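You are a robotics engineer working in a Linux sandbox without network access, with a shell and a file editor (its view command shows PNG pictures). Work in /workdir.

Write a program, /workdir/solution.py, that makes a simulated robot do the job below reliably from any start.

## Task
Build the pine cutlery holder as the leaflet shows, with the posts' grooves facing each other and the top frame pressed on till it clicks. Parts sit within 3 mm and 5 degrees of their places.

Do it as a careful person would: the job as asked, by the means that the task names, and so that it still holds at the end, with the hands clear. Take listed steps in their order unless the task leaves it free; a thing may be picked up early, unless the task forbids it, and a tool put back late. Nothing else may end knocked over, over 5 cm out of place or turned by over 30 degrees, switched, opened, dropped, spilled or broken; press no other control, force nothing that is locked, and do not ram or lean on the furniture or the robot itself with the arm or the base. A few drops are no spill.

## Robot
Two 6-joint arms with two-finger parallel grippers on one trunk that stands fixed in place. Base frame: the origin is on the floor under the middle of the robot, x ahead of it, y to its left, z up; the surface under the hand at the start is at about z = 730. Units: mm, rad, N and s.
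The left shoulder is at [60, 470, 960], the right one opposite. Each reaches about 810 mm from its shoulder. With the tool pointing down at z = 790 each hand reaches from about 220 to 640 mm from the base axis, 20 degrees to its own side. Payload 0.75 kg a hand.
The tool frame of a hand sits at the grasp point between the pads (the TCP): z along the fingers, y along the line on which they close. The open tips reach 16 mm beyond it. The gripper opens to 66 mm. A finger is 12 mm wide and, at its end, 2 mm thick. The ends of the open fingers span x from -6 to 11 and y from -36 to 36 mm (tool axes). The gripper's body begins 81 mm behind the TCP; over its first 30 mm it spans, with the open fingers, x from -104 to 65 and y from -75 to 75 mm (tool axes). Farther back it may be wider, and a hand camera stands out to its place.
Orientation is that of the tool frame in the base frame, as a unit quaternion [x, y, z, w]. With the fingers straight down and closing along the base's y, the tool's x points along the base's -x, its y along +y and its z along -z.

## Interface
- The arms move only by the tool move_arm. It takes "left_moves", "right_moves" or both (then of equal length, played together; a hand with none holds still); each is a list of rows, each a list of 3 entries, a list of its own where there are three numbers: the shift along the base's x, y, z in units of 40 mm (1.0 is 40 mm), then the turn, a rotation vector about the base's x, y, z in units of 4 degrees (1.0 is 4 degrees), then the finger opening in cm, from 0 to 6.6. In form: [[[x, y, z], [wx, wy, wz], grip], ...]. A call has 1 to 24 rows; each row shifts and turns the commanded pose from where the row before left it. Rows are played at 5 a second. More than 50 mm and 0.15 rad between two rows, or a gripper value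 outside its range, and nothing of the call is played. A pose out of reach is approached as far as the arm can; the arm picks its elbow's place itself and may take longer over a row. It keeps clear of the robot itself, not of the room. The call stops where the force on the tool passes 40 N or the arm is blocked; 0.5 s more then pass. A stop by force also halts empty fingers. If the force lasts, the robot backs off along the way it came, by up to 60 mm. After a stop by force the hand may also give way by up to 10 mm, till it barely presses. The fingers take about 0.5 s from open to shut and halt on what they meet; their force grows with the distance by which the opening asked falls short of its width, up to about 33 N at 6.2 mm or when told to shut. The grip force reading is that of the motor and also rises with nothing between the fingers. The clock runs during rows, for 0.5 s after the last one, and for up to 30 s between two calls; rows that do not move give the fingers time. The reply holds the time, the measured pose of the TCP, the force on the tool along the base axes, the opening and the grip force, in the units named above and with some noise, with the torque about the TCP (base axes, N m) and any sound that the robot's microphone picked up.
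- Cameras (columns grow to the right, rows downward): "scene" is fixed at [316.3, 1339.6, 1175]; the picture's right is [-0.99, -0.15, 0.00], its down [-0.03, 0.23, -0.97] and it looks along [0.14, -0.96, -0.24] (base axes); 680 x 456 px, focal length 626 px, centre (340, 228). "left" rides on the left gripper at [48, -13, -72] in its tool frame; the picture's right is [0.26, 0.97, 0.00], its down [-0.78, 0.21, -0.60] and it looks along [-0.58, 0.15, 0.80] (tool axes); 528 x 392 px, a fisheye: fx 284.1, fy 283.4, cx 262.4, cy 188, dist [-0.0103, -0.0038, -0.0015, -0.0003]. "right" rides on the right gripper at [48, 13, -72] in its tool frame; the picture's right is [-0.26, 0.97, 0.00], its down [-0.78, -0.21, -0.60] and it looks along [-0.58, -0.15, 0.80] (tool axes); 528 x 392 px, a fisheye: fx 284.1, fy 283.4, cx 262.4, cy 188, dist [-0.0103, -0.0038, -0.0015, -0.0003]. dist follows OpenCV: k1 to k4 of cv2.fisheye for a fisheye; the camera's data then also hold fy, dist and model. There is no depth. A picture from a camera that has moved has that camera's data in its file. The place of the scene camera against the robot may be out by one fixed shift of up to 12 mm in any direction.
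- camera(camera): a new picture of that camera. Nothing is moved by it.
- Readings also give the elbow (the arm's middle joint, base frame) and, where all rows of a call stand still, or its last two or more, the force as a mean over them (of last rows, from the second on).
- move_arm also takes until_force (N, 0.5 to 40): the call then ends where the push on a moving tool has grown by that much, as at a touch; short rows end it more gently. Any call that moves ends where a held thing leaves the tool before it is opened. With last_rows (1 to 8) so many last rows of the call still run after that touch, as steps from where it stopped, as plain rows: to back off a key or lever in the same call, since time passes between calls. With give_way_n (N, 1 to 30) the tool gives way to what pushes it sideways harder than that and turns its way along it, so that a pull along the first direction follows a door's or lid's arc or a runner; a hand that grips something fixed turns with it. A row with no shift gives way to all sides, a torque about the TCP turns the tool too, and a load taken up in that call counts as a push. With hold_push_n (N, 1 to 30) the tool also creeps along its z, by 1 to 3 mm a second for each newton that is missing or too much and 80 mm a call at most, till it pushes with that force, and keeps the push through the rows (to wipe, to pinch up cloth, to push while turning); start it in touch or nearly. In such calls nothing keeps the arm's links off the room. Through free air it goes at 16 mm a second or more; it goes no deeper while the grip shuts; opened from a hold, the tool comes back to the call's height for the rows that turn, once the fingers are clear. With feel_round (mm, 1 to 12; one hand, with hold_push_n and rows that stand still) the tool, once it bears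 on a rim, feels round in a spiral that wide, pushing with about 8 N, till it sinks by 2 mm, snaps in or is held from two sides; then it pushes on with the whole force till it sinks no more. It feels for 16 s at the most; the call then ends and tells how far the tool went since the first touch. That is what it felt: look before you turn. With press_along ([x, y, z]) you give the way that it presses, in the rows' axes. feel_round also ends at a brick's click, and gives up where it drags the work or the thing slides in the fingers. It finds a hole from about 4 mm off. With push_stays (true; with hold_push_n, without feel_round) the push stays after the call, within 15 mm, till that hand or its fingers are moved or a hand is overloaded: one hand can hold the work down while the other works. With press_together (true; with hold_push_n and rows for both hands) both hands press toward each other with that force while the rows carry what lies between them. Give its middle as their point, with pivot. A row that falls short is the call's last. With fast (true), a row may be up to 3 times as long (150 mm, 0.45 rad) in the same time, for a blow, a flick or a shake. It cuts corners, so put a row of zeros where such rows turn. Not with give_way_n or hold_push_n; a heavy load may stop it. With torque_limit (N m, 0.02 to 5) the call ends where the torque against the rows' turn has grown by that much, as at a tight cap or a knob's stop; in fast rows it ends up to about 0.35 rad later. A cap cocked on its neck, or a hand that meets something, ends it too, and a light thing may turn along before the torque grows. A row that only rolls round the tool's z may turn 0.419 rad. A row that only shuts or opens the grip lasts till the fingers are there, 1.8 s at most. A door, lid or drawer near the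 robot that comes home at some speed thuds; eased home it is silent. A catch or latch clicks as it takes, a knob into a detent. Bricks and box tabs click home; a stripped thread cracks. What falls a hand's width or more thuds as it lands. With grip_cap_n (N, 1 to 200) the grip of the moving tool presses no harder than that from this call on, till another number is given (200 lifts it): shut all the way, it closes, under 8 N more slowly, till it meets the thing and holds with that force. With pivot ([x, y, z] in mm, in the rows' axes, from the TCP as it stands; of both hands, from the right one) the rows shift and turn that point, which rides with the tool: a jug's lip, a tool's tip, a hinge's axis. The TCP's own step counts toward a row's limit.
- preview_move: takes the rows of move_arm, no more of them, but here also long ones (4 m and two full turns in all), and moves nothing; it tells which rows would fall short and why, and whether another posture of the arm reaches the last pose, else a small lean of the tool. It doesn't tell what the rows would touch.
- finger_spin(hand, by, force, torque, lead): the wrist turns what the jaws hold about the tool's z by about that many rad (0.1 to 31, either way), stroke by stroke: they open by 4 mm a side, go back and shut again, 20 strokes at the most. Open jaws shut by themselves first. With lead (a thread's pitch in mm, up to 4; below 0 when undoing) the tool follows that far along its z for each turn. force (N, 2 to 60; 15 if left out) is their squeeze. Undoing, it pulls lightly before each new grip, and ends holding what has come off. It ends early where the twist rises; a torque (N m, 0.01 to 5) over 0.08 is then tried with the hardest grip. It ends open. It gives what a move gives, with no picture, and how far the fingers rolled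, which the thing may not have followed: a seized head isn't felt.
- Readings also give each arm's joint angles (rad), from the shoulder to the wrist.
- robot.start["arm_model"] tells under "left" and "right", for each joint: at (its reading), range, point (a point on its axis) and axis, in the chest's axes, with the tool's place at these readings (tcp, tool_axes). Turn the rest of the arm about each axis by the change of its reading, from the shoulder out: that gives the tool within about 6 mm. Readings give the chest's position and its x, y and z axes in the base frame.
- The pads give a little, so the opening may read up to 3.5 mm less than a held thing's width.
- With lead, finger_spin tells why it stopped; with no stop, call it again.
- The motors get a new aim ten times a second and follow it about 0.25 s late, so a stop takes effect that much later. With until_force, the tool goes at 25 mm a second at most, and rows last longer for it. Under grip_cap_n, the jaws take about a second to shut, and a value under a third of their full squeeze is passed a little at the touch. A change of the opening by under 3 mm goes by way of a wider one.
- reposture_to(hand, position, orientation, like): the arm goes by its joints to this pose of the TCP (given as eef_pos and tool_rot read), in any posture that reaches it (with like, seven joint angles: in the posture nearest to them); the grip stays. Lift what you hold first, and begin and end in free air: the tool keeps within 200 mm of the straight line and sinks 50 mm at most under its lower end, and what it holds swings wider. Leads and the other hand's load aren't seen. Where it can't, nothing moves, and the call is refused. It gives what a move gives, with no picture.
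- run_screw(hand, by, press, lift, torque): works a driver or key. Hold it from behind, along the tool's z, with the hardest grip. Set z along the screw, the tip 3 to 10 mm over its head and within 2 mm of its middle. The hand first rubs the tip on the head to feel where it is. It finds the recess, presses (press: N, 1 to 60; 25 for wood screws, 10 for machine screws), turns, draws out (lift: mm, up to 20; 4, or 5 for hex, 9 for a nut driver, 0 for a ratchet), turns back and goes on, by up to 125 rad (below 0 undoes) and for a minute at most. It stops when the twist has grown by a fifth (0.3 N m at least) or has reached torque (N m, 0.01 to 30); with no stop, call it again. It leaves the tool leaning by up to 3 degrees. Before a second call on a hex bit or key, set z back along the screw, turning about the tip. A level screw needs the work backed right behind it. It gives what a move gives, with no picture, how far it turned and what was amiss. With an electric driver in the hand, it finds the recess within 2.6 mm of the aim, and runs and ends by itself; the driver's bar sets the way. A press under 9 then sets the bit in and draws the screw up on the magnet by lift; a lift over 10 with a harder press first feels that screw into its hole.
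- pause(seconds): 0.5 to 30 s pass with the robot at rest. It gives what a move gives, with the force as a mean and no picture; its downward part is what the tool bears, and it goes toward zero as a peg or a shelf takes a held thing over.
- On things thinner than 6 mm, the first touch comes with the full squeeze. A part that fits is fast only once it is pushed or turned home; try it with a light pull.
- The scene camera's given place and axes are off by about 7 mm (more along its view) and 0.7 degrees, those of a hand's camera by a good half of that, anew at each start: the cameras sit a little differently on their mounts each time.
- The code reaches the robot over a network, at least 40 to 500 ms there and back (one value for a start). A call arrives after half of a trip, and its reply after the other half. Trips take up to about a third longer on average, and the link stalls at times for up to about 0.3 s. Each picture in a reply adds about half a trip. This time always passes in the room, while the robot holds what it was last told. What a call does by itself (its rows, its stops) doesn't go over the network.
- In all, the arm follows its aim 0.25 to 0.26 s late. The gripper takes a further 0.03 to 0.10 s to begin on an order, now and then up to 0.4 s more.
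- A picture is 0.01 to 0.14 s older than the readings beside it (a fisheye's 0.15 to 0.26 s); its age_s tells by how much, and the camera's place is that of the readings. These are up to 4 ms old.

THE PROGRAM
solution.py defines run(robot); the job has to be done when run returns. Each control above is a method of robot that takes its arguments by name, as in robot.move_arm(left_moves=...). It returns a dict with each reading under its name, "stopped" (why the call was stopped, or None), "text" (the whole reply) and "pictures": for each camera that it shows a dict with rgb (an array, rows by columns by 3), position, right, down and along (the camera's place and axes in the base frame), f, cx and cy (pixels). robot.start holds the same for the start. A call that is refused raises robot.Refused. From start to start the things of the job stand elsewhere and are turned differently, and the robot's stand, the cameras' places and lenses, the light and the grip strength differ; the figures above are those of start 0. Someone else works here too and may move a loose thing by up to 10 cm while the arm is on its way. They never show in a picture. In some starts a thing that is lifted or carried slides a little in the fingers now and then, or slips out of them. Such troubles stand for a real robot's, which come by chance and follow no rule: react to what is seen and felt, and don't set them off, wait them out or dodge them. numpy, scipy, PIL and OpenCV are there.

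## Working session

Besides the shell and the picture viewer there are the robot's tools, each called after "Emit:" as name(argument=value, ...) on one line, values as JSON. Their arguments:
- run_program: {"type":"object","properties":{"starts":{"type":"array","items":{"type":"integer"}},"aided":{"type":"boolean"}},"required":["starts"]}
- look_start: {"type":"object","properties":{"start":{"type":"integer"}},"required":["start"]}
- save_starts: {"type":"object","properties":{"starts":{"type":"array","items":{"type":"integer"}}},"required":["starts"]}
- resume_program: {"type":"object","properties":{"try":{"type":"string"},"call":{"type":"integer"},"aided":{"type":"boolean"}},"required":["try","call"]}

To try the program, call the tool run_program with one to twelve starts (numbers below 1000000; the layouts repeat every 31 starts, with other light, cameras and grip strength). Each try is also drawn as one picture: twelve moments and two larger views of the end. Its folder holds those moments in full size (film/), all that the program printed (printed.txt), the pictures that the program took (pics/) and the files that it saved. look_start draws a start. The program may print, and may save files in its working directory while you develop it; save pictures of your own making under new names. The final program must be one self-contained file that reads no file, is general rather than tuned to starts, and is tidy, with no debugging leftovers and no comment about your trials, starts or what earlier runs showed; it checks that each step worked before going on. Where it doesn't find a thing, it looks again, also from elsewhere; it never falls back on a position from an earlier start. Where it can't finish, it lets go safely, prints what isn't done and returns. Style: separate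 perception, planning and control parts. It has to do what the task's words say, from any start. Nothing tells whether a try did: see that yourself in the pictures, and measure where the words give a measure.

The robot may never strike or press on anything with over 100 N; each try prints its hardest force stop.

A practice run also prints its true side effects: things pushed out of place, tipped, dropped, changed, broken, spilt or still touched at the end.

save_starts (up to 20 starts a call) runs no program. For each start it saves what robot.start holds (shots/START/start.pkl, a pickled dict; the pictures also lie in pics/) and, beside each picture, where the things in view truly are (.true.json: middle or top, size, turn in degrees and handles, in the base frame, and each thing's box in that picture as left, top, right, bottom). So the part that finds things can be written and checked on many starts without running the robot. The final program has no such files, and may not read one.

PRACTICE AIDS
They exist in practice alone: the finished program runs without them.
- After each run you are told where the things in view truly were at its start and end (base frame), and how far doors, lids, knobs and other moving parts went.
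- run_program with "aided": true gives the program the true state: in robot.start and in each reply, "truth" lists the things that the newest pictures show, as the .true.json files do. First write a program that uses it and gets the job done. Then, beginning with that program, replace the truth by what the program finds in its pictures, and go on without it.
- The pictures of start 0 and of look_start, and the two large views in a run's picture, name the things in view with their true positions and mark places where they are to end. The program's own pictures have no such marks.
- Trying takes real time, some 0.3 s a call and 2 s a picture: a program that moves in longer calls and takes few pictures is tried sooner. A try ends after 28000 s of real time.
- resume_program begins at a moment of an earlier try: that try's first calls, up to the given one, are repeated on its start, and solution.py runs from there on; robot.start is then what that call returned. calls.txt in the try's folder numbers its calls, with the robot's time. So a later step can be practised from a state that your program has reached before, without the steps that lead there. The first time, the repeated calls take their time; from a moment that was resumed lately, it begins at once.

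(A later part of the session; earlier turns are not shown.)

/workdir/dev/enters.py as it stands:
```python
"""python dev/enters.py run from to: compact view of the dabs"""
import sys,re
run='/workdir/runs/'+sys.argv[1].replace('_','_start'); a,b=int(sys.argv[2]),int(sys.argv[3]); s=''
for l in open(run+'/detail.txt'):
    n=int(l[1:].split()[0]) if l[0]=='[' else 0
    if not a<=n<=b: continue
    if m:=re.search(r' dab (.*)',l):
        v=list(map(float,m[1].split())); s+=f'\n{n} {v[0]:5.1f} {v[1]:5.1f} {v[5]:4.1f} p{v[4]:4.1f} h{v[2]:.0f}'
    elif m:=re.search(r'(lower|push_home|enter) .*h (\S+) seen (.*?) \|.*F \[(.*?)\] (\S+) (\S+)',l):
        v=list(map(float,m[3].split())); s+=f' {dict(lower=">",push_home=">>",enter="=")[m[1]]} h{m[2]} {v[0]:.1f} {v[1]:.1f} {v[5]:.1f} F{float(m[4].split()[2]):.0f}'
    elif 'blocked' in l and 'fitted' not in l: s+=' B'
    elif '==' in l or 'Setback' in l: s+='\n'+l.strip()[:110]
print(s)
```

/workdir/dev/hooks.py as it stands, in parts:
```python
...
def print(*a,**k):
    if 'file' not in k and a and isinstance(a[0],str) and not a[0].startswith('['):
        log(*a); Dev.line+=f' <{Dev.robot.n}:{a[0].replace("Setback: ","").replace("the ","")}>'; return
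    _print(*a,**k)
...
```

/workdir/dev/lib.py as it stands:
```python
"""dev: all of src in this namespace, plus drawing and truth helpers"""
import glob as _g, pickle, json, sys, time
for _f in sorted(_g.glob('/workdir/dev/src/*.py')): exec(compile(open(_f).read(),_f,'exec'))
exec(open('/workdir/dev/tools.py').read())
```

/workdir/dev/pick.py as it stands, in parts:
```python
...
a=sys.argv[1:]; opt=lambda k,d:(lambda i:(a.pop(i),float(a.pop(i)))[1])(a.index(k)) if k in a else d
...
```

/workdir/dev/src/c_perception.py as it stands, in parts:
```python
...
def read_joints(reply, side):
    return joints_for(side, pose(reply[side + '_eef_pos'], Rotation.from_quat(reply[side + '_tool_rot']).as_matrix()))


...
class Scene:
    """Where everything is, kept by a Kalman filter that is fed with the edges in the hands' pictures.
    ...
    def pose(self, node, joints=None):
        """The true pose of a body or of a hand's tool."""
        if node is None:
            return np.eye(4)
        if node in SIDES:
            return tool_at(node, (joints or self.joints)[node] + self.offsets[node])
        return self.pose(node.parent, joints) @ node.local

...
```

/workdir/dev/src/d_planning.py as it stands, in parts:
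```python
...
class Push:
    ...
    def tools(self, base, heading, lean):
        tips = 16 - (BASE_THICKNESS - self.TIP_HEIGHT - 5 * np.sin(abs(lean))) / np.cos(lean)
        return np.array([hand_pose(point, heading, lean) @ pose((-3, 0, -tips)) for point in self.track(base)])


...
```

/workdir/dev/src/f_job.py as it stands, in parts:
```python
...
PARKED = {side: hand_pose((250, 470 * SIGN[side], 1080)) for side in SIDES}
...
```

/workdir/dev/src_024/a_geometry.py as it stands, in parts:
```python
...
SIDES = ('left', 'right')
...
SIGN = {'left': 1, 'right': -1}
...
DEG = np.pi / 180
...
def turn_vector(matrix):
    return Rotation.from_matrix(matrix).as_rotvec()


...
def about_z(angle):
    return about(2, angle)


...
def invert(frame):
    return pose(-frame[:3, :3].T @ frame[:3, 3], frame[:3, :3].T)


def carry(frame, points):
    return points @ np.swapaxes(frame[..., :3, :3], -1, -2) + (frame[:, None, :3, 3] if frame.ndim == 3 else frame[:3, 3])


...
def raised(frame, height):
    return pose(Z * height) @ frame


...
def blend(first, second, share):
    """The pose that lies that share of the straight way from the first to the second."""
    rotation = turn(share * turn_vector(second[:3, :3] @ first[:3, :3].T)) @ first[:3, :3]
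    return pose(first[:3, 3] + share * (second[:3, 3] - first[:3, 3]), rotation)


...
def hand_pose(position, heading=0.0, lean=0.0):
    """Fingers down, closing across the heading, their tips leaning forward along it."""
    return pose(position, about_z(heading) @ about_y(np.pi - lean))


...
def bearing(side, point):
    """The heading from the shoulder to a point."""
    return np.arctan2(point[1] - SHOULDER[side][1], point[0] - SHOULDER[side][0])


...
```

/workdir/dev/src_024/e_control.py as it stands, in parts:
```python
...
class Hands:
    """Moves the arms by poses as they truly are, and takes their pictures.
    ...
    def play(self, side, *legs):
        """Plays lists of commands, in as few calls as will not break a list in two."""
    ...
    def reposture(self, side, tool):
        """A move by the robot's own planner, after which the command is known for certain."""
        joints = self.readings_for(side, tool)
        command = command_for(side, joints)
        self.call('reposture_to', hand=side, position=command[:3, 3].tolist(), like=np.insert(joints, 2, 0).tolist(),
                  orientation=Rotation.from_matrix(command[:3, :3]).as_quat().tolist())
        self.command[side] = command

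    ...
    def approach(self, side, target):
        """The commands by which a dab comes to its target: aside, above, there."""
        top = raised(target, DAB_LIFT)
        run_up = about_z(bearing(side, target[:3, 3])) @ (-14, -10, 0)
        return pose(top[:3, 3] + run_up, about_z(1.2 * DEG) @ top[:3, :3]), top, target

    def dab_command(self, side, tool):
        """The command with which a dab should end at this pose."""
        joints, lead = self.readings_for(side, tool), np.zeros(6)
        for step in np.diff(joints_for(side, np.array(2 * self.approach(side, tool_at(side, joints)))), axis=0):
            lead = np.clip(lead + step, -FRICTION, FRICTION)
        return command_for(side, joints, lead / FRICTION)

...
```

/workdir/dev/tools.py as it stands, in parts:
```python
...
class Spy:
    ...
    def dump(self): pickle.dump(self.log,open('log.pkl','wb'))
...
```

```bash
cd /workdir; cat dev/x2.py; ls runs; grep -l "feel" runs/*/printed.txt runs/*/calls.txt 2>/dev/null; head -5 runs/026_start174/calls.txt | cut -c1-200
```

```text
exec(open('/workdir/dev/tools.py').read())
def run(robot):
    robot=Spy(robot); ims=[]
    try: work(robot,ims)
    finally:
        robot.dump()
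        for k in range(0,len(ims),12): sheet(ims[k:k+12],4,f'ov{k//12}.jpg')
def work(robot,ims):
    S,B=kit_scene(robot.start); H=Hands(robot,S); base=B['pine base']
    def look(sides,tag,bodies=None):
        ps=[H.picture(s) for s in sides]; S.fit(ps,bodies or S.bodies())
        for p in ps: ims.append(draw(S,p,1,text=f'{robot.n} {tag}'))
        return ps
    def sup(ps,b): return [tuple(np.round(S.support([p],b),2).tolist()) for p in ps]
    def rd(side): o=H.reply; return f"t{o['time']:.0f} F{np.array(o[side+'_contact_force'])} T{np.array(o[side+'_torque'])} w{o[side+'_grip_width']}"
    ps={}
    for side in SIDES:
        H.reposture(side,joints_for(side,hand_pose([300,330*SIGN[side],1080])))
    for side in SIDES:
        p=H.picture(side); S.fit_mount(p); n='post board' if side=='left' else 'panel board'
        print(n,S.locate([p],B[n],np.array([420,260 if side=='left' else -300,730]),160,np.arange(-115,-64,10)*DEG,20,6),S.last)
    mid=(S.pose(B['post board'])+S.pose(B['panel board']))[:3,3]/2
    H.swing('left',hand_pose(mid+[-80,60,260],-30*DEG)); p=H.picture('left'); S.fit([p],S.bodies())
    print('base',S.locate([p],base,mid,120,np.arange(0,180,10)*DEG),S.last,six(S.pose(base))); ims.append(draw(S,p,1))
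    # ---- drag
    for shift,spin,push in(([-40,-20,0],0,5),([-20,0,0],35,8)):
        c=S.pose(base)[:3,3]+20*Z; T=hand_pose(c+16*Z,-45*DEG-spin/2*DEG); b0=S.pose(base)
        H.swing('left',raised(T,130)); look(['left'],'above base'); b0=S.pose(base); c=b0[:3,3]+20*Z; T=hand_pose(c+16*Z,-45*DEG-spin/2*DEG)
        H.glide('left',raised(T,15)); look(['left'],'near base'); b0=S.pose(base); c=b0[:3,3]+20*Z; T=hand_pose(c+16*Z,-45*DEG-spin/2*DEG)
        H.poise('left',raised(T,3)); print('poised',six(invert(T)@S.pose('left')),rd('left'))
        H.lower('left',raised(T,3),3,1,push); print('pressed',six(invert(T)@S.pose('left')),rd('left'))
        T2=hand_pose(c+16*Z+shift,-45*DEG+spin/2*DEG); path=H.line('left',T,T2,5)
        H.follow('left',path,np.full(len(path),push),learn=0); print('dragged',six(invert(T2)@S.pose('left')),rd('left'))
        T3=S.pose('left'); H.follow('left',[H.readings_for('left',T3)]*3,[push*.6,push*.3,0],learn=0); H.glide('left',raised(T3,130))
        p=H.picture('left'); S.fit([p],[b for b in S.bodies() if b is not base])
        print('base',S.locate([p],base,b0[:3,3],80,np.arange(0,180,10)*DEG),'moved',S.pose(base)[:3,3]-b0[:3,3],wrap(yaw_of(S.pose(base))-yaw_of(b0),np.pi)/DEG); ims.append(draw(S,p,1))
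    # ---- observer
    c=S.pose(base)[:3,3]; az=np.arctan2(*(c-SHOULDER['right'])[1::-1])
    H.swing('right',hand_pose(c+[-130*np.cos(az),-130*np.sin(az),190]-25*about_z(az)@Y*0,az-10*DEG,15*DEG)); 
    H.swing('right',hand_pose(c+[-175*np.cos(az),-175*np.sin(az),165],az+10*DEG,25*DEG)); look(['right'],'observer')
    slots=[upright(-62,-37,7,0),upright(62,-37,7,np.pi/2),upright(62,37,7,np.pi),upright(-62,37,7,-np.pi/2)]
    slots.sort(key=lambda s:-np.linalg.norm((S.pose(base)@s)[:3,3]-SHOULDER['left']))
    for k,(slot,lean,off) in enumerate(zip(slots,(20,10,0,0),(0,0,.9,2))):
        print('== post',k,'lean',lean,'off',off); post=B[f'post{k}']; side='left'
        gs=[hand_pose([0,0,76],h*np.pi/2,lean*DEG)@pose([-3,0,-12]) for h in range(4)]
        def cost(g):
            a,b=joints_for(side,raised(S.pose(base)@slot@g,100)),joints_for(side,S.pose(post)@g)
            return abs(a[5])+(abs(b[5])>2.9)*9
        g=min(gs,key=cost)
        H.set_grip(side,44); H.swing(side,raised(S.pose(post)@g,125)); look([side],'above post')
        H.glide(side,raised(S.pose(post)@g,45)); look([side],'near post')
        H.glide(side,S.pose(post)@g,8); ps=look([side],'at post'); print('grasp miss',six(invert(S.pose(post)@g)@S.pose(side)),sup(ps,post))
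        H.poise(side,S.pose(post)@g); print('grasp miss',six(invert(S.pose(post)@g)@S.pose(side)))
        H.set_grip(side,0); print('shut',rd(side)); S.hand_over(post,side,spread(1.5,.7,2,2)); l0=post.local
        H.glide(side,raised(S.pose(side),30),5,learn=0); print('lifted',rd(side)); H.glide(side,raised(S.pose(side),95))
        ps=look([side],'held'); print('held',six(invert(l0)@post.local),sup(ps,post))
        tool=lambda h: raised(S.pose(base)@slot,h)@invert(post.local)
        H.swing(side,tool(125)); H.glide(side,tool(25)); ps=look(SIDES,'over hole'); print('held',six(invert(l0)@post.local),sup(ps,post),sup(ps,base))
        err=lambda: six(invert(S.pose(base)@slot)@S.pose(post))
        aim=lambda: pose(about_z(.5)@X*off)@tool(15.5)
        H.glide(side,aim(),4); print('glide',err())
        for i in range(3):
            T=aim(); H.poise(side,T); print('poise',err())
            if i==1: look(SIDES,'hover'); print(' seen',err())
        H.lower(side,T,6,1); print('lower',err(),rd(side)); look(SIDES,'lowered'); print(' seen',err())
        if err()[2]>11.5:
            S.loosen(post,spread(.5,.5,1,1))
            o=H.call('move_arm',left_moves=[[[0,0,0],[0,0,0],0]]*3,hold_push_n=8,feel_round=3,press_along=[0,0,-1]); print('feel',err(),rd(side))
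            S.loosen(base,spread(2,.1,.1,1)); look(SIDES,'felt'); print(' seen',err())
        else:
            T=raised(T,-6); H.lower(side,T,9.5,2); print('in',err(),rd(side)); T=raised(T,-9.5)
            for push in(4,8,14,20):
                arm=H.arms[side]; H.play(side,[arm.led(H.readings_for(side,T),H.way_down(side,T)*[.3,1,1,1,1,1],push*s,post.local[:3,3]) for s in(.8,.9,1,1,1)]); print('push',push,err(),rd(side))
                if push in(8,20): S.loosen(base,spread(1,.1,.1,1)); S.loosen(post,spread(.5,1,1,1)); look(SIDES,'pushed'); print(' seen',err(),six(invert(l0)@post.local))
            H.play(side,[arm.led(H.readings_for(side,T),0,push*s,post.local[:3,3]) for s in(.6,.3,0,0)]); print('relaxed',err(),rd(side))
        H.set_grip(side,36); S.hand_over(post,base,spread(.5,1,1,1)); S.loosen(base,spread(1,.1,.1,1))
        H.glide(side,raised(S.pose(side),60),10,learn=0); ps=look(SIDES,'released'); print('final',err(),sup(ps,post))
        H.glide(side,raised(S.pose(side),40),learn=0); H.reposture(side,S.joints[side])
002_start1
004_start0
005_start0
006_start0
007_start0
008_start0
008_start24
009_start0
009_start16
010_start0
010_start16
011_start0
011_start12
012_start0
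012_start1
012_start2
012_start3
013_start0
013_start1
013_start2
014_start0
014_start1
014_start2
015_start11
015_start12
015_start20
015_start3
016_start0
016_start1
017_start20
018_start20
019_start20
020_start20
021_start20
022_start20
023_start20
024_start126
024_start127
024_start128
024_start133
024_start134
024_start135
024_start136
024_start139
024_start142
024_start146
024_start150
024_start153
025_start155
025_start156
026_start160
026_start161
026_start162
026_start163
026_start168
026_start169
026_start171
026_start172
026_start174
026_start176
026_start178
026_start179
runs/011_start0/printed.txt
runs/011_start12/printed.txt
1 1.6 s reposture_to
2 3.8 s reposture_to
3 8.2 s move_arm
4 9.1 s move_arm
5 9.4 s camera
```

```bash
cd /workdir; grep -n -B3 -A4 "feel" runs/011_start0/printed.txt runs/011_start12/printed.txt | cut -c1-330 | head -70
```

```text
runs/011_start0/printed.txt-24-lower [-1.07 -0.34 12.61 -0.11  0.24  0.08] t112 F[ 5.  -4.2  1.6] T[-0.05  0.12 -0.02] w17.4
runs/011_start0/printed.txt-25- seen [-1.31 -0.56 12.53 -0.16  0.32  0.05]
runs/011_start0/printed.txt-26-   ! 58 130.8 None ['the left tool went since the first touch: [3.9, -1.7, -2.7]']
runs/011_start0/printed.txt:27:feel [-5.92 -7.46 10.01 -1.57  1.41  0.07] t131 F[-4.2  5.4 10. ] T[-0.01 -0.05 -0.08] w17.4
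runs/011_start0/printed.txt-28- seen [-4.6  -6.01 10.9  -2.21  0.57 -0.28]
runs/011_start0/printed.txt-29-final [-4.32 -5.69 12.63 -3.95 -0.44 -0.63] [(91.0, 0.14, 0.05), (52.0, 0.23, 0.17)]
runs/011_start0/printed.txt-30-== post 1 lean 10 off 0
runs/011_start0/printed.txt-31-grasp miss [ 0.57 -1.22  0.84  0.06 -0.16 -0.44] [(66.0, 0.89, 0.81)]
--
runs/011_start0/printed.txt-48-lower [-2.89 -2.14 88.74 -0.68 -0.14  0.23] t185 F[ 6.4 -7.3  1.1] T[ 0.06  0.   -0.1 ] w17.5
runs/011_start0/printed.txt-49- seen [-2.92 -2.07 88.73 -0.65 -0.1   0.26]
runs/011_start0/printed.txt-50-   ! 94 198.5 None ["left hand out of reach, approached as far as the arm can: row 1, 2, 3 (row 1: the arm would meet the robot's body; short by 0.0 mm and 0.0 rad)"]
runs/011_start0/printed.txt:51:feel [-3.09 -1.85 88.23 -0.65 -0.1   0.25] t198 F[ 4.8 -5.6  0.8] T[ 0.01  0.04 -0.06] w17.5
runs/011_start0/printed.txt-52- seen [-3.24 -1.63 88.08 -0.53  0.03  0.23]
runs/011_start0/printed.txt-53-   ! 98 202.7 None ['left hand out of reach, approached as far as the arm can: row 1 (row 1: the arm is stretched; short by 19.0 mm and 0.0 rad)']
runs/011_start0/printed.txt-54-final [-3.85 -1.61 87.47 -0.95  0.72 -0.  ] [(61.0, 0.13, 0.17), (65.0, 0.2, 0.04)]
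runs/011_start0/printed.txt-55-   ! 101 204.9 None ['left hand out of reach, approached as far as the arm can: row 1 (row 1: the arm would meet the other arm; short by 21.0 mm and 0.0 rad)']
--
runs/011_start0/printed.txt-68-lower [-1.14  0.44 11.92  0.28  0.14  0.2 ] t251 F[ 2.  -0.7  4.7] T[0.13 0.11 0.01] w17.3
runs/011_start0/printed.txt-69- seen [-1.21  0.65 11.93  0.27  0.2   0.16]
runs/011_start0/printed.txt-70-   ! 128 255.1 stopped in row 3 (left hand): it sank and bears again, or is held from two sides; the commanded pose is now the measured one ['the left tool went since the first touch: [0.5, 0.1, -11.4]', 'stopped in row 3 (left hand): it sank and bears again, or is held from two sides; the commande
runs/011_start0/printed.txt:71:feel [-2.47  1.28  0.15  0.53  0.52  0.11] t255 F[-4.5  3.8 -0.2] T[-0.08 -0.16 -0.01] w17.3
runs/011_start0/printed.txt-72- seen [-0.76 -0.28  0.58 -0.67 -0.24 -0.22]
runs/011_start0/printed.txt-73-final [ 0.16 -0.37  1.19 -0.24 -0.08  0.41] [(148.0, 0.72, 0.88), (160.0, 0.65, 0.87)]
runs/011_start0/printed.txt-74-== post 3 lean 0 off 2
runs/011_start0/printed.txt-75-grasp miss [-0.14  0.02 -0.63  0.01  0.05  0.05] [(67.0, 0.81, 0.74)]
--
runs/011_start12/printed.txt-48-lower [-2.2   1.28 12.66  0.25  0.32 -0.04] t172 F[-0.9  0.9  6.5] T[0.14 0.2  0.  ] w17.3
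runs/011_start12/printed.txt-49- seen [-1.65  1.37 12.48  0.32  0.22 -0.28]
runs/011_start12/printed.txt-50-   ! 100 189.6 None ['the left tool went since the first touch: [0.8, 0.0, -4.0]']
runs/011_start12/printed.txt:51:feel [-4.09  2.25  8.54  0.87  1.25 -1.09] t190 F[-5.3  3.7 10.1] T[-0.05  0.03  0.08] w17.3
runs/011_start12/printed.txt-52- seen [-1.88  0.95  8.21  0.72  0.38  1.12]
runs/011_start12/printed.txt-53-final [ 0.38 -2.17  0.57  0.09  0.5   1.39] [(99.0, 0.73, 0.95), (145.0, 0.66, 0.77)]
runs/011_start12/printed.txt-54-== post 2 lean 0 off 0.9
runs/011_start12/printed.txt-55-grasp miss [ 0.09  0.51  0.6  -0.02 -0.07  0.06] [(100.0, 0.85, 0.65)]
--
runs/011_start12/printed.txt-71-lower [ -9.38 -11.97  36.88  -3.58  -0.93  -0.47] t244 F[ 1.8 -7.3 13.6] T[-0.68  0.41  0.18] w17.1
runs/011_start12/printed.txt-72- seen [ -9.42 -12.32  37.72  -3.68  -0.96  -0.47]
runs/011_start12/printed.txt-73-   ! 135 262.1 None ['the left tool went since the first touch: [-1.8, 0.0, -1.0]', 'stops so far: 2, the hardest at 40 N']
runs/011_start12/printed.txt:74:feel [-12.72  -9.03  36.53  -1.87  -0.18  -0.27] t262 F[2.1 5.1 7.6] T[-1.4   0.57  0.4 ] w17.1
runs/011_start12/printed.txt-75- seen [-14.71 -12.13  36.04  -1.85  -0.54  -1.41]
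runs/011_start12/printed.txt-76-   ! 138 264.1 None ['stops so far: 2, the hardest at 40 N']
runs/011_start12/printed.txt-77-   ! 139 266.7 None ['stops so far: 2, the hardest at 40 N']
runs/011_start12/printed.txt-78-final [-13.27 -12.95  32.9   -3.79  -0.7   -1.57] [(37.0, 0.14, 0.0), (71.0, 0.28, 0.25)]
```

```bash
cd /workdir; python dev/enters.py 026_168 335 665 | cut -c1-260
```

```text
335  -0.7  -0.3 -0.0 p 0.0 h101 > h91.6 -0.7 -0.4 -0.2 F2
338   0.5   1.1 -0.1 p-0.0 h100
339  -0.7  -1.7 -0.1 p 0.1 h101
340  -0.5   0.6  0.1 p-0.1 h97 > h94.8 -1.4 -0.7 0.1 F8 > h94.3 -2.1 -1.5 0.0 F8 > h94.4 3.9 -2.0 -0.0 F7 B
347   3.4   0.0 -0.1 p-0.6 h101 = h100.9 3.8 -0.4 -0.1 F2
349   1.9   0.2 -0.3 p-0.7 h99 > h90.9 1.3 -0.1 -0.0 F2
352   1.1   1.0 -0.3 p-0.9 h100
353   0.1   0.1  0.1 p 0.2 h100 > h90.7 2.6 -0.7 0.1 F2
356  -0.1   0.8 -0.1 p-0.3 h99 > h90.5 0.3 1.3 0.0 F2
359  -0.9  -1.3  0.1 p-0.3 h100
360  -0.2   0.4  0.0 p-0.4 h100 > h90.7 0.0 0.8 0.1 F2
363  -0.2   0.3 -0.2 p-0.9 h100 > h91.0 1.0 0.6 -0.0 F3
366   1.8  -0.2 -0.1 p-0.1 h99 > h89.9 1.8 -0.8 0.0 F3
369   0.2   0.0 -0.1 p-0.1 h98 > h91.0 0.1 -0.3 -0.0 F3 > h89.5 0.6 -0.2 0.0 F2 > h88.6 0.3 -0.6 0.3 F4 > h88.1 -0.4 -0.2 0.6 F5 B
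378   0.1   0.7 -0.1 p 0.1 h99 = h99.0 0.1 0.5 -0.0 F3 > h90.3 1.2 1.1 -0.0 F2
382   1.0   1.7 -0.0 p 0.1 h99
383  -0.4   0.2 -0.2 p 0.0 h101 > h90.8 -0.3 -0.5 0.2 F3
386  -0.0   0.7 -0.2 p-0.2 h99 > h90.9 -0.1 1.3 -0.2 F2
389  -0.7  -0.6  0.1 p 0.1 h100 > h91.3 0.5 -0.2 0.3 F2
392   0.3  -0.5  0.1 p-0.2 h100 > h90.9 0.2 -0.1 -0.0 F2 > h89.0 -0.1 -0.3 0.0 F2
397   0.9  -0.7 -0.0 p-0.1 h99 > h90.3 0.9 -1.4 -0.1 F3
400   0.5   0.2 -0.3 p-0.4 h101 > h91.7 -0.1 -0.8 -0.1 F2
403   0.2   0.4 -0.1 p-0.2 h99 > h90.9 -0.2 -0.1 0.1 F2 > h88.8 0.1 0.6 -0.1 F3 > h88.4 -0.7 0.4 -0.0 F4 > h88.4 -2.4 0.1 0.3 F6 B
412  -0.1  -0.1  0.1 p-0.2 h100 = h100.5 0.0 -0.1 0.1 F2 > h90.8 -0.2 -0.6 -0.0 F3
416  -0.2   1.7 -0.1 p-0.4 h98
417  -0.7   0.6  0.0 p-0.2 h99 > h91.1 -0.2 0.1 0.1 F2 > h89.8 -0.4 -0.2 0.1 F3 > h88.2 -0.8 -0.4 0.1 F4 > h88.3 -1.9 -0.5 0.2 F4 B
426  -0.1   0.3 -0.2 p-0.4 h101 = h101.3 -0.4 0.3 -0.2 F2 > h92.6 -0.1 0.1 -0.2 F2 > h90.3 0.2 -0.2 -0.3 F2
432  -0.8   0.5 -0.0 p-0.4 h100 > h91.5 -0.6 0.7 -0.1 F3
435   0.4  -0.4 -0.1 p-0.2 h101 > h95.9 0.1 -3.3 0.5 F5
438   1.4   0.9  0.1 p-0.7 h99 > h91.4 1.3 0.5 0.0 F3
441   1.1   1.5 -0.0 p-0.7 h100
442   0.5   1.6 -0.5 p-0.3 h100
443   0.2  -2.5  0.3 p-0.1 h100
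444  -0.3   1.4 -0.3 p-0.2 h100
445  -0.4   0.2  0.1 p-0.1 h100 > h89.8 -0.6 0.9 -0.1 F3
448  -0.3  -0.8 -0.0 p-0.1 h100 > h91.6 -0.1 -0.3 -0.2 F2 > h89.5 0.4 -0.3 -0.1 F3 > h89.2 -1.6 -0.1 0.1 F6 > h89.4 -1.9 -0.5 0.2 F6 B
457   0.3   0.2 -0.1 p-0.6 h101 = h101.9 0.2 0.2 -0.2 F3 > h91.4 1.0 0.9 0.0 F2
461  -0.2   0.5 -0.1 p-0.7 h99 > h91.1 -0.4 1.1 -0.2 F3
464   1.1  -0.7  0.0 p-0.4 h100 > h96.4 -2.0 -1.8 0.1 F6
467   2.0   1.2 -0.1 p-0.4 h99
468   1.7   0.5 -0.4 p-0.2 h100 > h96.5 -0.6 -1.3 0.0 F6
471   0.8   0.8 -0.0 p-0.1 h100 > h96.5 -1.1 -0.6 -0.1 F6 > h89.2 2.3 0.9 0.1 F5
476   2.7   0.4 -0.1 p-0.5 h100
[476 t752] Setback: the wide panel did not go in.
[489 t779] == wide panel left part 6 lean 25 at [31.  0. 79.] slot [  0. -37.] cost 2.9
496  -1.0  -0.5  0.1 p 0.3 h101 = h100.9 -0.6 -0.6 0.1 F2 > h97.7 -2.8 -1.4 0.2 F6
500   2.2   0.8  0.3 p-0.6 h100
501   0.4  -0.1 -0.3 p-0.5 h100 > h96.3 -1.5 -1.2 -0.1 F6
504   0.4   1.1 -0.0 p-0.4 h102 > h96.8 -2.1 -0.6 0.1 F7
507   2.9   1.9 -0.2 p-0.5 h101
508  -0.6  -0.3 -0.1 p-0.4 h100 > h96.9 -4.0 -2.0 0.1 F7
511   3.4   1.1 -0.0 p-0.2 h100
512  -0.3  -0.3  0.1 p-0.4 h101 > h96.1 1.6 -0.3 -0.1 F5 > h89.7 2.2 -0.3 -0.0 F4
517   1.0   2.2 -0.4 p-0.6 h98
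518   0.9  -0.9  0.1 p-0.6 h98 > h96.4 -1.1 -2.2 0.2 F7
521   3.5  -0.0  0.2 p-0.7 h101
522  -0.8   0.4 -0.0 p-0.8 h100 > h91.6 0.1 0.8 -0.1 F4
525  -1.3   1.3 -0.5 p 0.3 h100
526   0.2   0.5 -0.2 p 0.3 h100 > h97.7 -2.6 -1.4 0.1 F6
529   2.0   1.8 -0.0 p-0.8 h100
530   0.5  -1.1  0.2 p-0.1 h99
531  -0.2  -0.5  0.1 p-0.1 h99 > h95.8 -0.9 -1.6 0.1 F4
534   3.2  -0.1 -0.2 p-1.3 h99
535  -1.3   0.9  0.1 p-0.0 h100 > h96.2 -2.4 -0.6 0.2 F6
538   0.8   0.4  0.2 p 0.2 h101 > h91.8 1.4 0.9 0.1 F3
541   1.5   0.3 -0.3 p-0.7 h99 > h95.8 -0.1 -0.9 -0.1 F5 > h96.1 -1.7 -1.9 -0.1 F7 B
546   2.0   0.8 -0.3 p-0.7 h100 = h101.9 4.8 0.7 -0.2 F2
548   0.1  -0.6  0.2 p-0.2 h99 > h96.7 -1.9 -0.9 0.0 F5
551   1.7   1.4 -0.0 p-0.1 h99
552   0.0  -0.3  0.1 p-0.1 h101 > h96.6 -2.0 -2.0 0.2 F4
555   1.4   2.0  0.0 p-0.1 h100
556  -0.4   0.6 -0.1 p-0.2 h99 > h90.4 0.9 0.6 -0.2 F3
559   1.4  -0.3 -0.2 p-0.6 h100 > h95.8 -1.1 -1.5 0.0 F4
562   2.0   1.1 -0.4 p-0.9 h100
563   0.2   1.0 -0.2 p-0.0 h99
564  -0.4  -0.6  0.1 p 0.1 h100 > h96.4 -1.0 -1.6 0.3 F4
567   2.6   0.4  0.3 p-0.4 h100
568  -1.2  -0.0  0.2 p-0.3 h100 > h96.0 -3.2 -1.0 0.4 F6
571   1.4   1.0 -0.2 p-0.5 h100
572   0.7   0.6 -0.1 p-0.4 h100 > h96.1 -0.5 -0.3 0.1 F5 > h96.1 -2.5 -1.7 0.2 F7 > h94.7 -4.5 -3.2 0.3 F8 B
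579   1.2  -0.2 -0.0 p-0.2 h100 = h99.9 1.3 -0.1 -0.1 F3 > h93.8 0.8 -0.7 -0.1 F4
583   1.4   1.2 -0.4 p-0.6 h100
584   0.8   0.9 -0.1 p-0.7 h99 > h91.4 -0.3 -0.0 -0.2 F3 > h89.1 -0.5 -0.6 -0.3 F3
589  -0.4  -0.3 -0.3 p 0.1 h100 > h93.0 -1.0 -0.8 -0.3 F3
592   1.3  -0.2 -0.1 p-0.1 h100 > h91.5 1.0 -0.1 -0.2 F2 > h90.0 1.1 -0.1 -0.2 F3
597  -0.0   1.4 -0.1 p 0.2 h101
598   0.0   1.4 -0.2 p 0.3 h100
599   0.7   0.1 -0.3 p-0.0 h101 > h94.6 -0.8 -1.4 -0.4 F5
602  -0.0   1.4 -0.4 p-0.1 h100
603   0.2   0.0 -0.1 p 0.0 h100 > h91.3 0.7 -0.1 0.1 F3 > h89.1 0.8 -0.6 0.1 F3
[607 t982] Setback: the wide panel did not go in.
[620 t1010] == wide panel left part 6 lean 25 at [31.  0. 79.] slot [  0. -37.] cost 2.9
627   0.2   0.7 -0.0 p-0.1 h101 = h99.8 6.0 2.0 -1.9 F2
629   0.6  -2.3  0.4 p 0.3 h98
630  -0.5  -0.5  0.2 p 0.3 h98 > h90.6 -0.6 -2.3 0.5 F3
633   0.4  -0.1  0.1 p 0.5 h99 > h90.7 0.3 -0.5 -0.2 F2
636  -0.9  -0.3  0.0 p 0.6 h100 > h90.9 0.1 -0.8 0.0 F2
639   1.0  -0.4  0.1 p 0.5 h99 > h91.0 1.5 -1.6 0.1 F2
642  -0.6   1.1 -0.3 p 0.3 h100
643  -0.1   1.1 -0.5 p 0.5 h100
644   0.4  -0.6 -0.1 p 0.4 h100 > h91.4 0.2 -0.8 -0.0 F2
647   0.3   0.7 -0.3 p 0.1 h99 > h91.0 0.4 0.8 -0.1 F2
650  -0.6  -0.1 -0.1 p 0.3 h101 > h92.8 -0.7 -0.1 0.1 F2 > h90.5 -0.3 0.1 -0.1 F3 > h88.2 0.4 0.7 0.2 F3 > h85.4 0.8 0.7 0.3 F3 > h83.4 0.2 0.5 0.5 F2 >> h84.8 -2.2 -1.0 0.6 F7 >> h85.7 -4.4 1.9 -0.6 F7
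[664 t1080] Setback: the wide panel stuck on its way down.
```

```bash
cd /workdir; cat dev/crop.py dev/pick.py; ls runs/026_start168/pics | head -5; ls runs/026_start168/pics | wc -l; sed -n '/^\[49[6-9] /p;/^\[50[0-9] /p' runs/026_start168/detail.txt | cut -c1-220
```

```text
"""python dev/crop.py x0,y0,x1,y1 scale run n1 n2 ...: raw and overlay crops -> view/a.png"""
import sys; sys.path.insert(0,'/workdir/dev')
from lib import *
import glob
x0,y0,x1,y1=map(int,sys.argv[1].split(',')); sc=float(sys.argv[2]); top=[];bot=[]
for x in sys.argv[3:]:
    if '_' in x:
        run=glob.glob('/workdir/runs/'+x.replace('_','_start'))[0]; P=pictures_of(run.split('/')[-1]); ns=[p[0] for p in P]
        try: idx=pickle.load(open(run+'/ovidx.pkl','rb'))
        except Exception: idx=None
        continue
    n=int(x); k=min(range(len(P)),key=lambda k:abs(ns[k]+1-n))
    im=(255*(P[k][2]['rgb']/255.)**.5).astype(np.uint8)[y0:y1,x0:x1].copy(); cv2.putText(im,str(n),(2,10),0,.35,(255,255,0),1); top.append(im)
    if idx and n in idx: k=max(i for i,m in enumerate(idx) if m==n)
    s=cv2.imread(f'{run}/ov{k//12:02d}.jpg')[...,::-1]; r,c=divmod(k%12,4); bot.append(s[r*392:r*392+392,c*528:c*528+528][y0:y1,x0:x1].copy())
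sheet(top+bot,len(top),'/workdir/view/a.png',sc)
"""python dev/pick.py run n1 n2 ... [-c cols] [-s scale] [-r]: overlays (or raw pictures with -r) of these calls -> view/a.png"""
import sys,re,glob,cv2,numpy as np,pickle
sys.path.insert(0,'/workdir/dev')
from lib import *
a=sys.argv[1:]; opt=lambda k,d:(lambda i:(a.pop(i),float(a.pop(i)))[1])(a.index(k)) if k in a else d
cols=int(opt('-c',3)); sc=opt('-s',1.25); raw='-r' in a and not a.remove('-r')
ims=[]
for x in a:
    if '_' in x:
        run=glob.glob('/workdir/runs/'+x.replace('_','_start'))[0]; P=pictures_of(run.split('/')[-1]); ns=[p[0]+0 for p in P]
        try: idx=pickle.load(open(run+'/ovidx.pkl','rb'))
        except Exception: idx=None
        continue
    n=int(x); k=min(range(len(P)),key=lambda k:abs(ns[k]+1-n))
    if raw: im=(255*(P[k][2]['rgb']/255.)**.6).astype(np.uint8); cv2.putText(im,str(n),(4,14),0,.5,(255,255,0),1)
    else:
        if idx: k=max(i for i,m in enumerate(idx) if m==n)
        s=cv2.imread(f'{run}/ov{k//12:02d}.jpg')[...,::-1]; r,c=divmod(k%12,4); im=s[r*392:r*392+392,c*528:c*528+528].copy()
    ims.append(im)
sheet(ims,min(cols,len(ims)),'/workdir/view/a.png',sc)
000_left.json
000_left.png
000_right.json
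000_right.png
000_scene.json
992
[496 t800]   dab -0.96 -0.54 100.97 -0.27 0.27 0.08
[497 t800]   enter  h 100.9 seen -0.56 -0.58 100.81 -0.29 0.12 0.06 | read -1.0 -0.5 101.0 | held 8.35 0.28 12.24 -0.90 21.30 0.48 | F [-1. -1.  2.] 0.80 0.89 b1,p0,p10
[499 t802]   lower dz -9.0 h 97.7 seen -2.81 -1.36 97.00 -0.42 0.71 0.19 | read -2.3 -1.6 97.2 | held 8.32 0.28 12.20 -0.92 21.24 0.47 | F [ 0. -0.  6.] 0.80 0.88 b1,p0,p10
[500 t805]   dab 2.18 0.79 100.39 0.06 -0.58 0.34
[501 t808]   dab 0.42 -0.13 100.07 -0.13 -0.50 -0.29
[503 t809]   lower dz -9.0 h 96.3 seen -1.54 -1.18 96.22 -0.33 0.05 -0.05 | read -1.1 -0.9 96.1 | held 8.28 0.28 12.24 -0.91 21.23 0.49 | F [ 1. -2.  6.] 0.81 0.89 b1,p0,p10
[504 t813]   dab 0.40 1.07 101.58 -0.17 -0.41 -0.03
[506 t814]   lower dz -9.0 h 96.8 seen -2.07 -0.56 96.56 -0.34 0.22 0.10 | read -2.6 -0.9 96.5 | held 8.27 0.27 12.30 -0.90 21.29 0.50 | F [ 4. -4.  7.] 0.81 0.89 b1,p0,p10
[507 t817]   dab 2.89 1.85 100.85 -0.14 -0.53 -0.25
[508 t820]   dab -0.63 -0.27 99.56 -0.08 -0.38 -0.10
```

```bash
cd /workdir; python dev/pick.py 026_168 337 503 -c 2 -s 1.5; cp view/a.png view/b.png; python dev/pick.py 026_168 337 503 -r -c 2 -s 1.5; python - <<'EOF'
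import cv2,numpy as np
cv2.imwrite('/workdir/view/a.png',np.vstack([cv2.imread('/workdir/view/a.png'),cv2.imread('/workdir/view/b.png')]))
EOF
```

```text
(no output)
```

View /workdir/view/a.png

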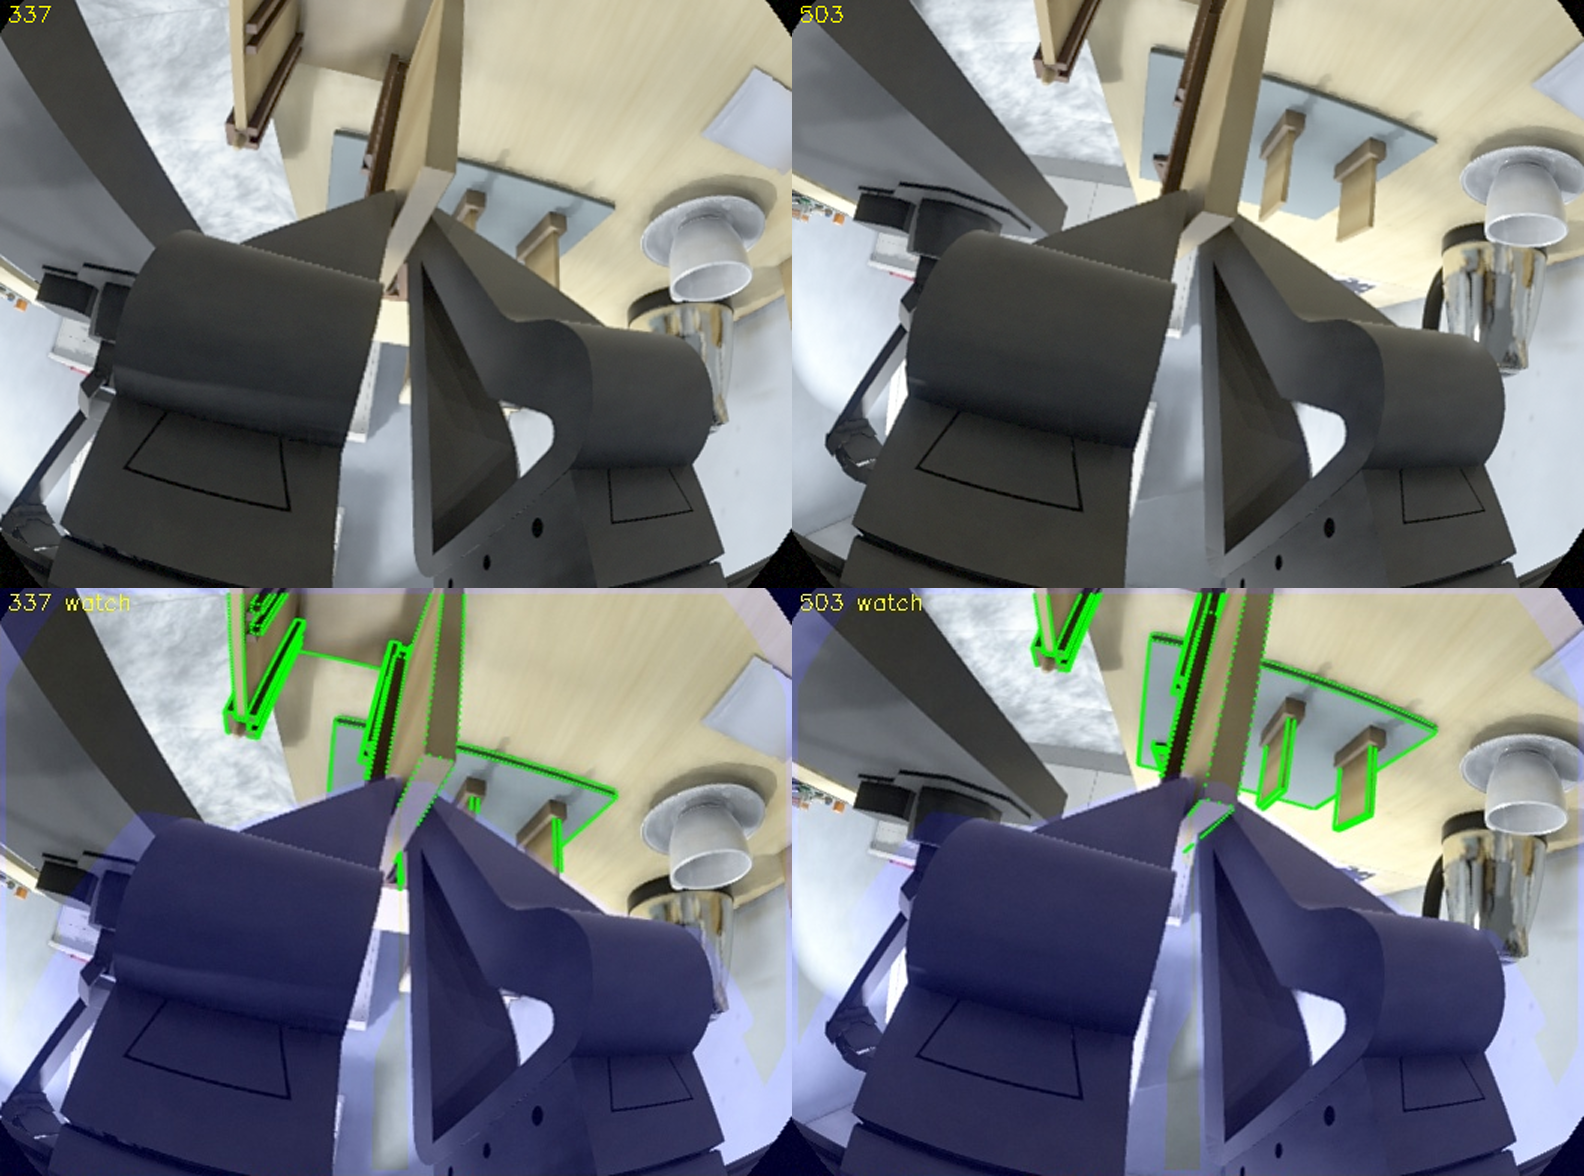

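```bash
cd /workdir; cat dev/tools.py | head -60; cat dev/build.py; cat > dev/x8.py <<'EOF'
exec(open('/workdir/dev/tools.py').read())
def run(robot):
    import time
    S=Scene({s:read_joints(robot.start,s) for s in SIDES}); H=Hands(robot,S); out=[]
    for side in sorted(SIDES, key=lambda side: -SIGN[side]*S.pose(side)[1,3]): H.reposture(side,PARKED[side])
    side='left'
    def go(targets):
        H.play(side,targets)
    for name,p,lean in (('A',(400,130,960),0),('B',(470,10,940),25),('C',(540,-40,900),45)):
        T=hand_pose(p,bearing(side,np.array(p)),lean*DEG); footl=invert(T)[:3,:3]@(-80*Z)
        H.reposture(side,raised(T,40)); cmd=H.dab_command(side,T); R=about_z(bearing(side,np.array(p)))
        def rec(tag):
            t=S.pose(side); e=R.T@(carry(t,footl)-carry(T,footl)); out.append((name,tag,np.r_[e,R.T@turn_vector(t[:3,:3]@T[:3,:3].T)/DEG],S.joints[side].copy(),H.reply['time']))
        aside,top,_=H.approach(side,cmd)
        pre=lambda top=top,aside=aside:[top,top,aside,aside,top,top,top]
        osc=lambda v,n:[pose(np.array(v)*(-1)**k*(1-k/n))@cmd for k in range(n) for _ in range(2)]+[cmd]
        V={'cur':pre()+[blend(top,cmd,s) for s in(.4,.75,1)],
           'slow':pre()+[blend(top,cmd,s) for s in np.linspace(0,1,11)[1:]],
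           'one':pre()+[cmd],
           'cos':pre()+[blend(top,cmd,s) for s in (1-np.cos(np.linspace(0,np.pi,8)[1:]))/2],
           'plain':[top,top,top]+[blend(top,cmd,s) for s in(.4,.75,1)],
           'oscz':osc((0,0,18),10),
           'osc3':osc(R@(-8,-8,14),10)}
        for tag,rows in V.items():
            for k in range(9):
                go(rows); rec(tag)
                if tag in('cur','one'):
                    c=H.command[side]
                    go([raised(c,-6)] if k%2 else [raised(c,-2),raised(c,-4),raised(c,-6)]); rec(tag+('+1' if k%2 else '+3'))
            v=np.array([o[2] for o in out if o[:2]==(name,tag)])[1:]
            print(name,tag,'mean',v.mean(0).round(1),'sd',v.std(0).round(2))
    pickle.dump(out,open('x8.pkl','wb'))
EOF
python dev/build.py dev/x8.py
```

```text
import pickle, json, time, sys
np.set_printoptions(suppress=True,precision=2,linewidth=200)
def sheet(ims,cols,fn,scale=1.0):
    ims=[cv2.resize(i,None,fx=scale,fy=scale,interpolation=cv2.INTER_AREA if scale<1 else cv2.INTER_CUBIC) for i in ims]
    h=max(i.shape[0] for i in ims);w=max(i.shape[1] for i in ims); rows=(len(ims)+cols-1)//cols
    o=np.zeros((h*rows,w*cols,3),np.uint8)
    for k,i in enumerate(ims): o[k//cols*h:k//cols*h+i.shape[0],k%cols*w:k%cols*w+i.shape[1]]=i
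    cv2.imwrite(fn,o[...,::-1])
def draw(scene,pic,sc=1.5,gamma=.7,crop=None,text='',dots=True):
    im=(255*(pic.rgb/255.)**gamma).astype(np.uint8); im[~pic.clear,2]=np.minimum(im[~pic.clear,2].astype(int)+40,255)
    x0,y0,x1,y1=crop or (0,0,im.shape[1],im.shape[0])
    im=cv2.resize(im[y0:y1,x0:x1],None,fx=sc,fy=sc,interpolation=cv2.INTER_CUBIC)
    for b in scene.bodies() if dots else ():
        i=scene.in_sight(pic,b,b.shape.points)
        for u in pic.project(carry(scene.sighting(pic,b)[0],b.shape.points[i])):
            cv2.circle(im,tuple((((u-[x0,y0]+.5)*sc-.5)*16).astype(int)),8,(0,255,0),-1,cv2.LINE_AA,4)
    cv2.putText(im,text,(4,14),0,.5,(255,255,0),1)
    return im
def truth(s):
    T={}
    for c in ['scene','left','right']:
        for t in json.load(open(f'/workdir/shots/{s%31}/pics/000_{c}.true.json'))['things']: T[(t['name'],tuple(t['centre']))]=t
    return list(T.values())
def shot(s): return pickle.load(open(f'/workdir/shots/{s}/start.pkl','rb'))
def tpose(t):
    T=upright(t['centre'][0],t['centre'][1],t['foot_top_z'][0],t['yaw']*DEG)
    if t['name']=='wide panel': T[:3,3]-=2.5*T[:3,1]
    return T
def six(T): return np.r_[T[:3,3],turn_vector(T[:3,:3])/DEG]
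def kit_scene(o):
    S=Scene({s:read_joints(o,s) for s in SIDES}); B={}
    for n,sh,rack in(('post board',POST_BOARD,POST_RACK),('panel board',PANEL_BOARD,PANEL_RACK)):
        B[n]=S.add(n,sh)
        for k,(p,x,y,yaw) in enumerate(rack):
            nm={POST:'post',WIDE_PANEL:'wide',NARROW_PANEL:'narrow'}[p]+str(k); B[nm]=S.add(nm,p)
            S.put(B[nm],B[n],upright(x,y,BOARD_THICKNESS,yaw),spread(.7,.2,.4,.7))
    B['pine base']=S.add('pine base',BASE); B['top frame']=S.add('top frame',FRAME)
    return S,B
def extra(o): return [l for l in o['text'].split('\n') if l.strip() and not l.startswith(('left_','right_','time','chest','left joints','right joints'))]
class Spy:
    """wraps the robot: logs all calls"""
    def __init__(self,robot): self.r=robot; self.start=robot.start; self.Refused=robot.Refused; self.log=[('start',{},robot.start)]; self.n=0
    def __getattr__(self,name):
        f=getattr(self.r,name)
        def g(**a):
            o=f(**a); self.n+=1; self.log.append((name,a,o))
            if name!='camera' and (extra(o) or o['stopped']): print('   !',self.n,o.get('time'),o['stopped'],extra(o))
            return o
        return g
    def dump(self): pickle.dump(self.log,open('log.pkl','wb'))
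def replay(fn):
    """yield (n,name,args,reply,side,cmdpose,[row poses]) with the command reconstructed"""
    log=pickle.load(open(fn,'rb')); cmd={}; out=[]
    for n,(name,a,o) in enumerate(log):
        if name=='reposture_to':
            cmd[a['hand']]=pose(a['position'],Rotation.from_quat(a['orientation']).as_matrix()); out.append((n,name,a,o,a['hand'],cmd[a['hand']],[]))
        if name=='move_arm':
          for side in SIDES:
            if side+'_moves' not in a or cmd.get(side) is None: continue
            T=cmd[side]; ps=[]
import sys,glob
def source(extra=()):
    return ''.join(open(f).read() for f in sorted(glob.glob('/workdir/dev/src/*.py'))+list(extra))
if __name__=='__main__':
    open('/workdir/solution.py','w').write(source(sys.argv[1:]).rstrip()+'\n')
```

Emit:
run_program(starts=[0])

```text
start 0: the program ran to its end; ended at 729 s after 248 calls; force stops 0; side effects: none; picture: runs/027_start0/film.png
truly, at the start (base frame, mm): pine base middle [480.0, 100.0, 740.0], turned 98.0 degrees; corner post middle [395.0, 462.0, 793.0], turned 0.0 degrees; corner post middle [394.0, 396.0, 793.0], turned -90.0 degrees; corner post middle [394.0, 330.0, 793.0], turned 180.0 degrees; corner post middle [393.0, 264.0, 793.0], turned 0.0 degrees; wide panel middle [477.0, 362.0, 782.0], turned 90.0 degrees; wide panel middle [562.0, 361.0, 782.0], turned 90.0 degrees; narrow panel middle [370.0, -128.0, 782.0], turned -86.0 degrees; narrow panel middle [455.0, -122.0, 782.0], turned -86.0 degrees; narrow panel middle [539.0, -117.0, 782.0], turned -86.0 degrees; top frame middle [369.0, -272.0, 752.0], turned -107.0 degrees; post board middle [479.0, 362.0, 743.0], turned -90.0 degrees; panel board middle [459.0, -197.0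, 743.0], turned -86.0 degrees
truly, at the end (base frame, mm): pine base middle [480.0, 100.0, 740.0], turned 98.0 degrees; corner post middle [395.0, 462.0, 793.0], turned 0.0 degrees; corner post middle [394.0, 396.0, 793.0], turned -90.0 degrees; corner post middle [394.0, 330.0, 793.0], turned 180.0 degrees; corner post middle [393.0, 264.0, 793.0], turned 0.0 degrees; wide panel middle [477.0, 362.0, 782.0], turned 90.0 degrees; wide panel middle [562.0, 361.0, 782.0], turned 90.0 degrees; narrow panel middle [370.0, -128.0, 782.0], turned -86.0 degrees; narrow panel middle [455.0, -122.0, 782.0], turned -86.0 degrees; narrow panel middle [539.0, -117.0, 782.0], turned -86.0 degrees; top frame middle [369.0, -272.0, 752.0], turned -107.0 degrees; cup middle [714.0, -67.0, 767.0], turned -86.0 degrees; panel board middle [459.0, -197.0, 743.0], turned -86.0 degrees; saucer middle [713.0, -50.0, 741.0], turned -90.0 degrees; silver sachet middle [687.0, 98.0, 733.0]; kettle lid middle [840.0, -255.0, 924.0], turned to -0.0 degrees (shut 0.0, open 82.0)
truly, parts that move: kettle lid turns from 0 (shut) to 82 (open) degrees: -0 at the start, -0 to -0 on the way, -0 at the end
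A cur mean [-0.8  0.2  0.3  0.   0.2  0. ] sd [0.65 0.44 0.39 0.02 0.13 0.1 ]
A slow mean [-0.6  0.4  0.5  0.   0.1  0.1] sd [0.31 0.45 0.5  0.07 0.1  0.15]
A one mean [-0.3  0.4  1.4  0.1  0.   0. ] sd [0.79 0.73 0.75 0.07 0.09 0.1 ]
A cos mean [-0.5  0.7  0.3  0.   0.1  0.1] sd [0.48 0.55 0.5  0.07 0.19 0.12]
A plain mean [-1.2  0.9 -2.2  0.1  0.4  0.2] sd [0.86 0.23 1.1  0.03 0.14 0.07]
A oscz mean [-3.5  1.6 -7.6  0.1  1.   0.1] sd [1.12 0.14 1.14 0.06 0.21 0.  ]
A osc3 mean [-3.5  1.7 -7.8 -0.   1.   0.1] sd [0.69 0.29 0.69 0.02 0.17 0.  ]
B cur mean [-0.1  0.2  1.6 -0.  -0.1  0. ] sd [0.55 0.88 0.43 0.14 0.14 0.1 ]
B slow mean [ 0.1  0.9  1.2  0.1 -0.1  0.1] sd [0.29 0.64 0.63 0.07 0.03 0.1 ]
B one mean [ 0.3  0.6  1.8  0.1 -0.1  0.1] sd [1.28 0.96 0.78 0.1  0.17 0.16]
B cos mean [ 0.3 -0.2  1.5  0.  -0.2  0. ] sd [0.28 0.47 0.44 0.11 0.07 0.07]
B plain mean [-0.3  0.5 -0.8  0.   0.   0. ] sd [1.1  0.19 1.67 0.03 0.19 0.06]
B oscz mean [-2.2  1.4 -8.   0.   0.8  0.1] sd [0.93 0.2  1.22 0.03 0.19 0.03]
B osc3 mean [ -3.7   1.7 -10.2   0.    1.    0.1] sd [0.85 0.82 1.01 0.02 0.12 0.05]
C cur mean [ 0.6  0.7  2.8 -0.1 -0.3  0.2] sd [0.58 0.55 0.69 0.08 0.07 0.16]
C slow mean [ 0.8  0.8  2.8 -0.  -0.3  0.2] sd [0.46 0.84 0.45 0.09 0.07 0.09]
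C one mean [ 0.9  0.9  3.  -0.1 -0.3  0.1] sd [0.48 0.53 0.86 0.09 0.08 0.12]
C cos mean [ 0.8  0.7  2.4 -0.1 -0.3  0.1] sd [0.44 0.93 0.76 0.08 0.17 0.06]
C plain mean [ 0.4  1.1  0.8  0.1 -0.1 -0. ] sd [0.78 0.32 1.61 0.06 0.15 0.04]
C oscz mean [-2.3  2.  -8.6  0.2  0.6  0. ] sd [1.03 0.22 2.16 0.08 0.22 0.05]
C osc3 mean [-2.7  2.9 -9.5  0.1  0.7  0. ] sd [0.79 0.82 1.2  0.06 0.14 0.05]
```

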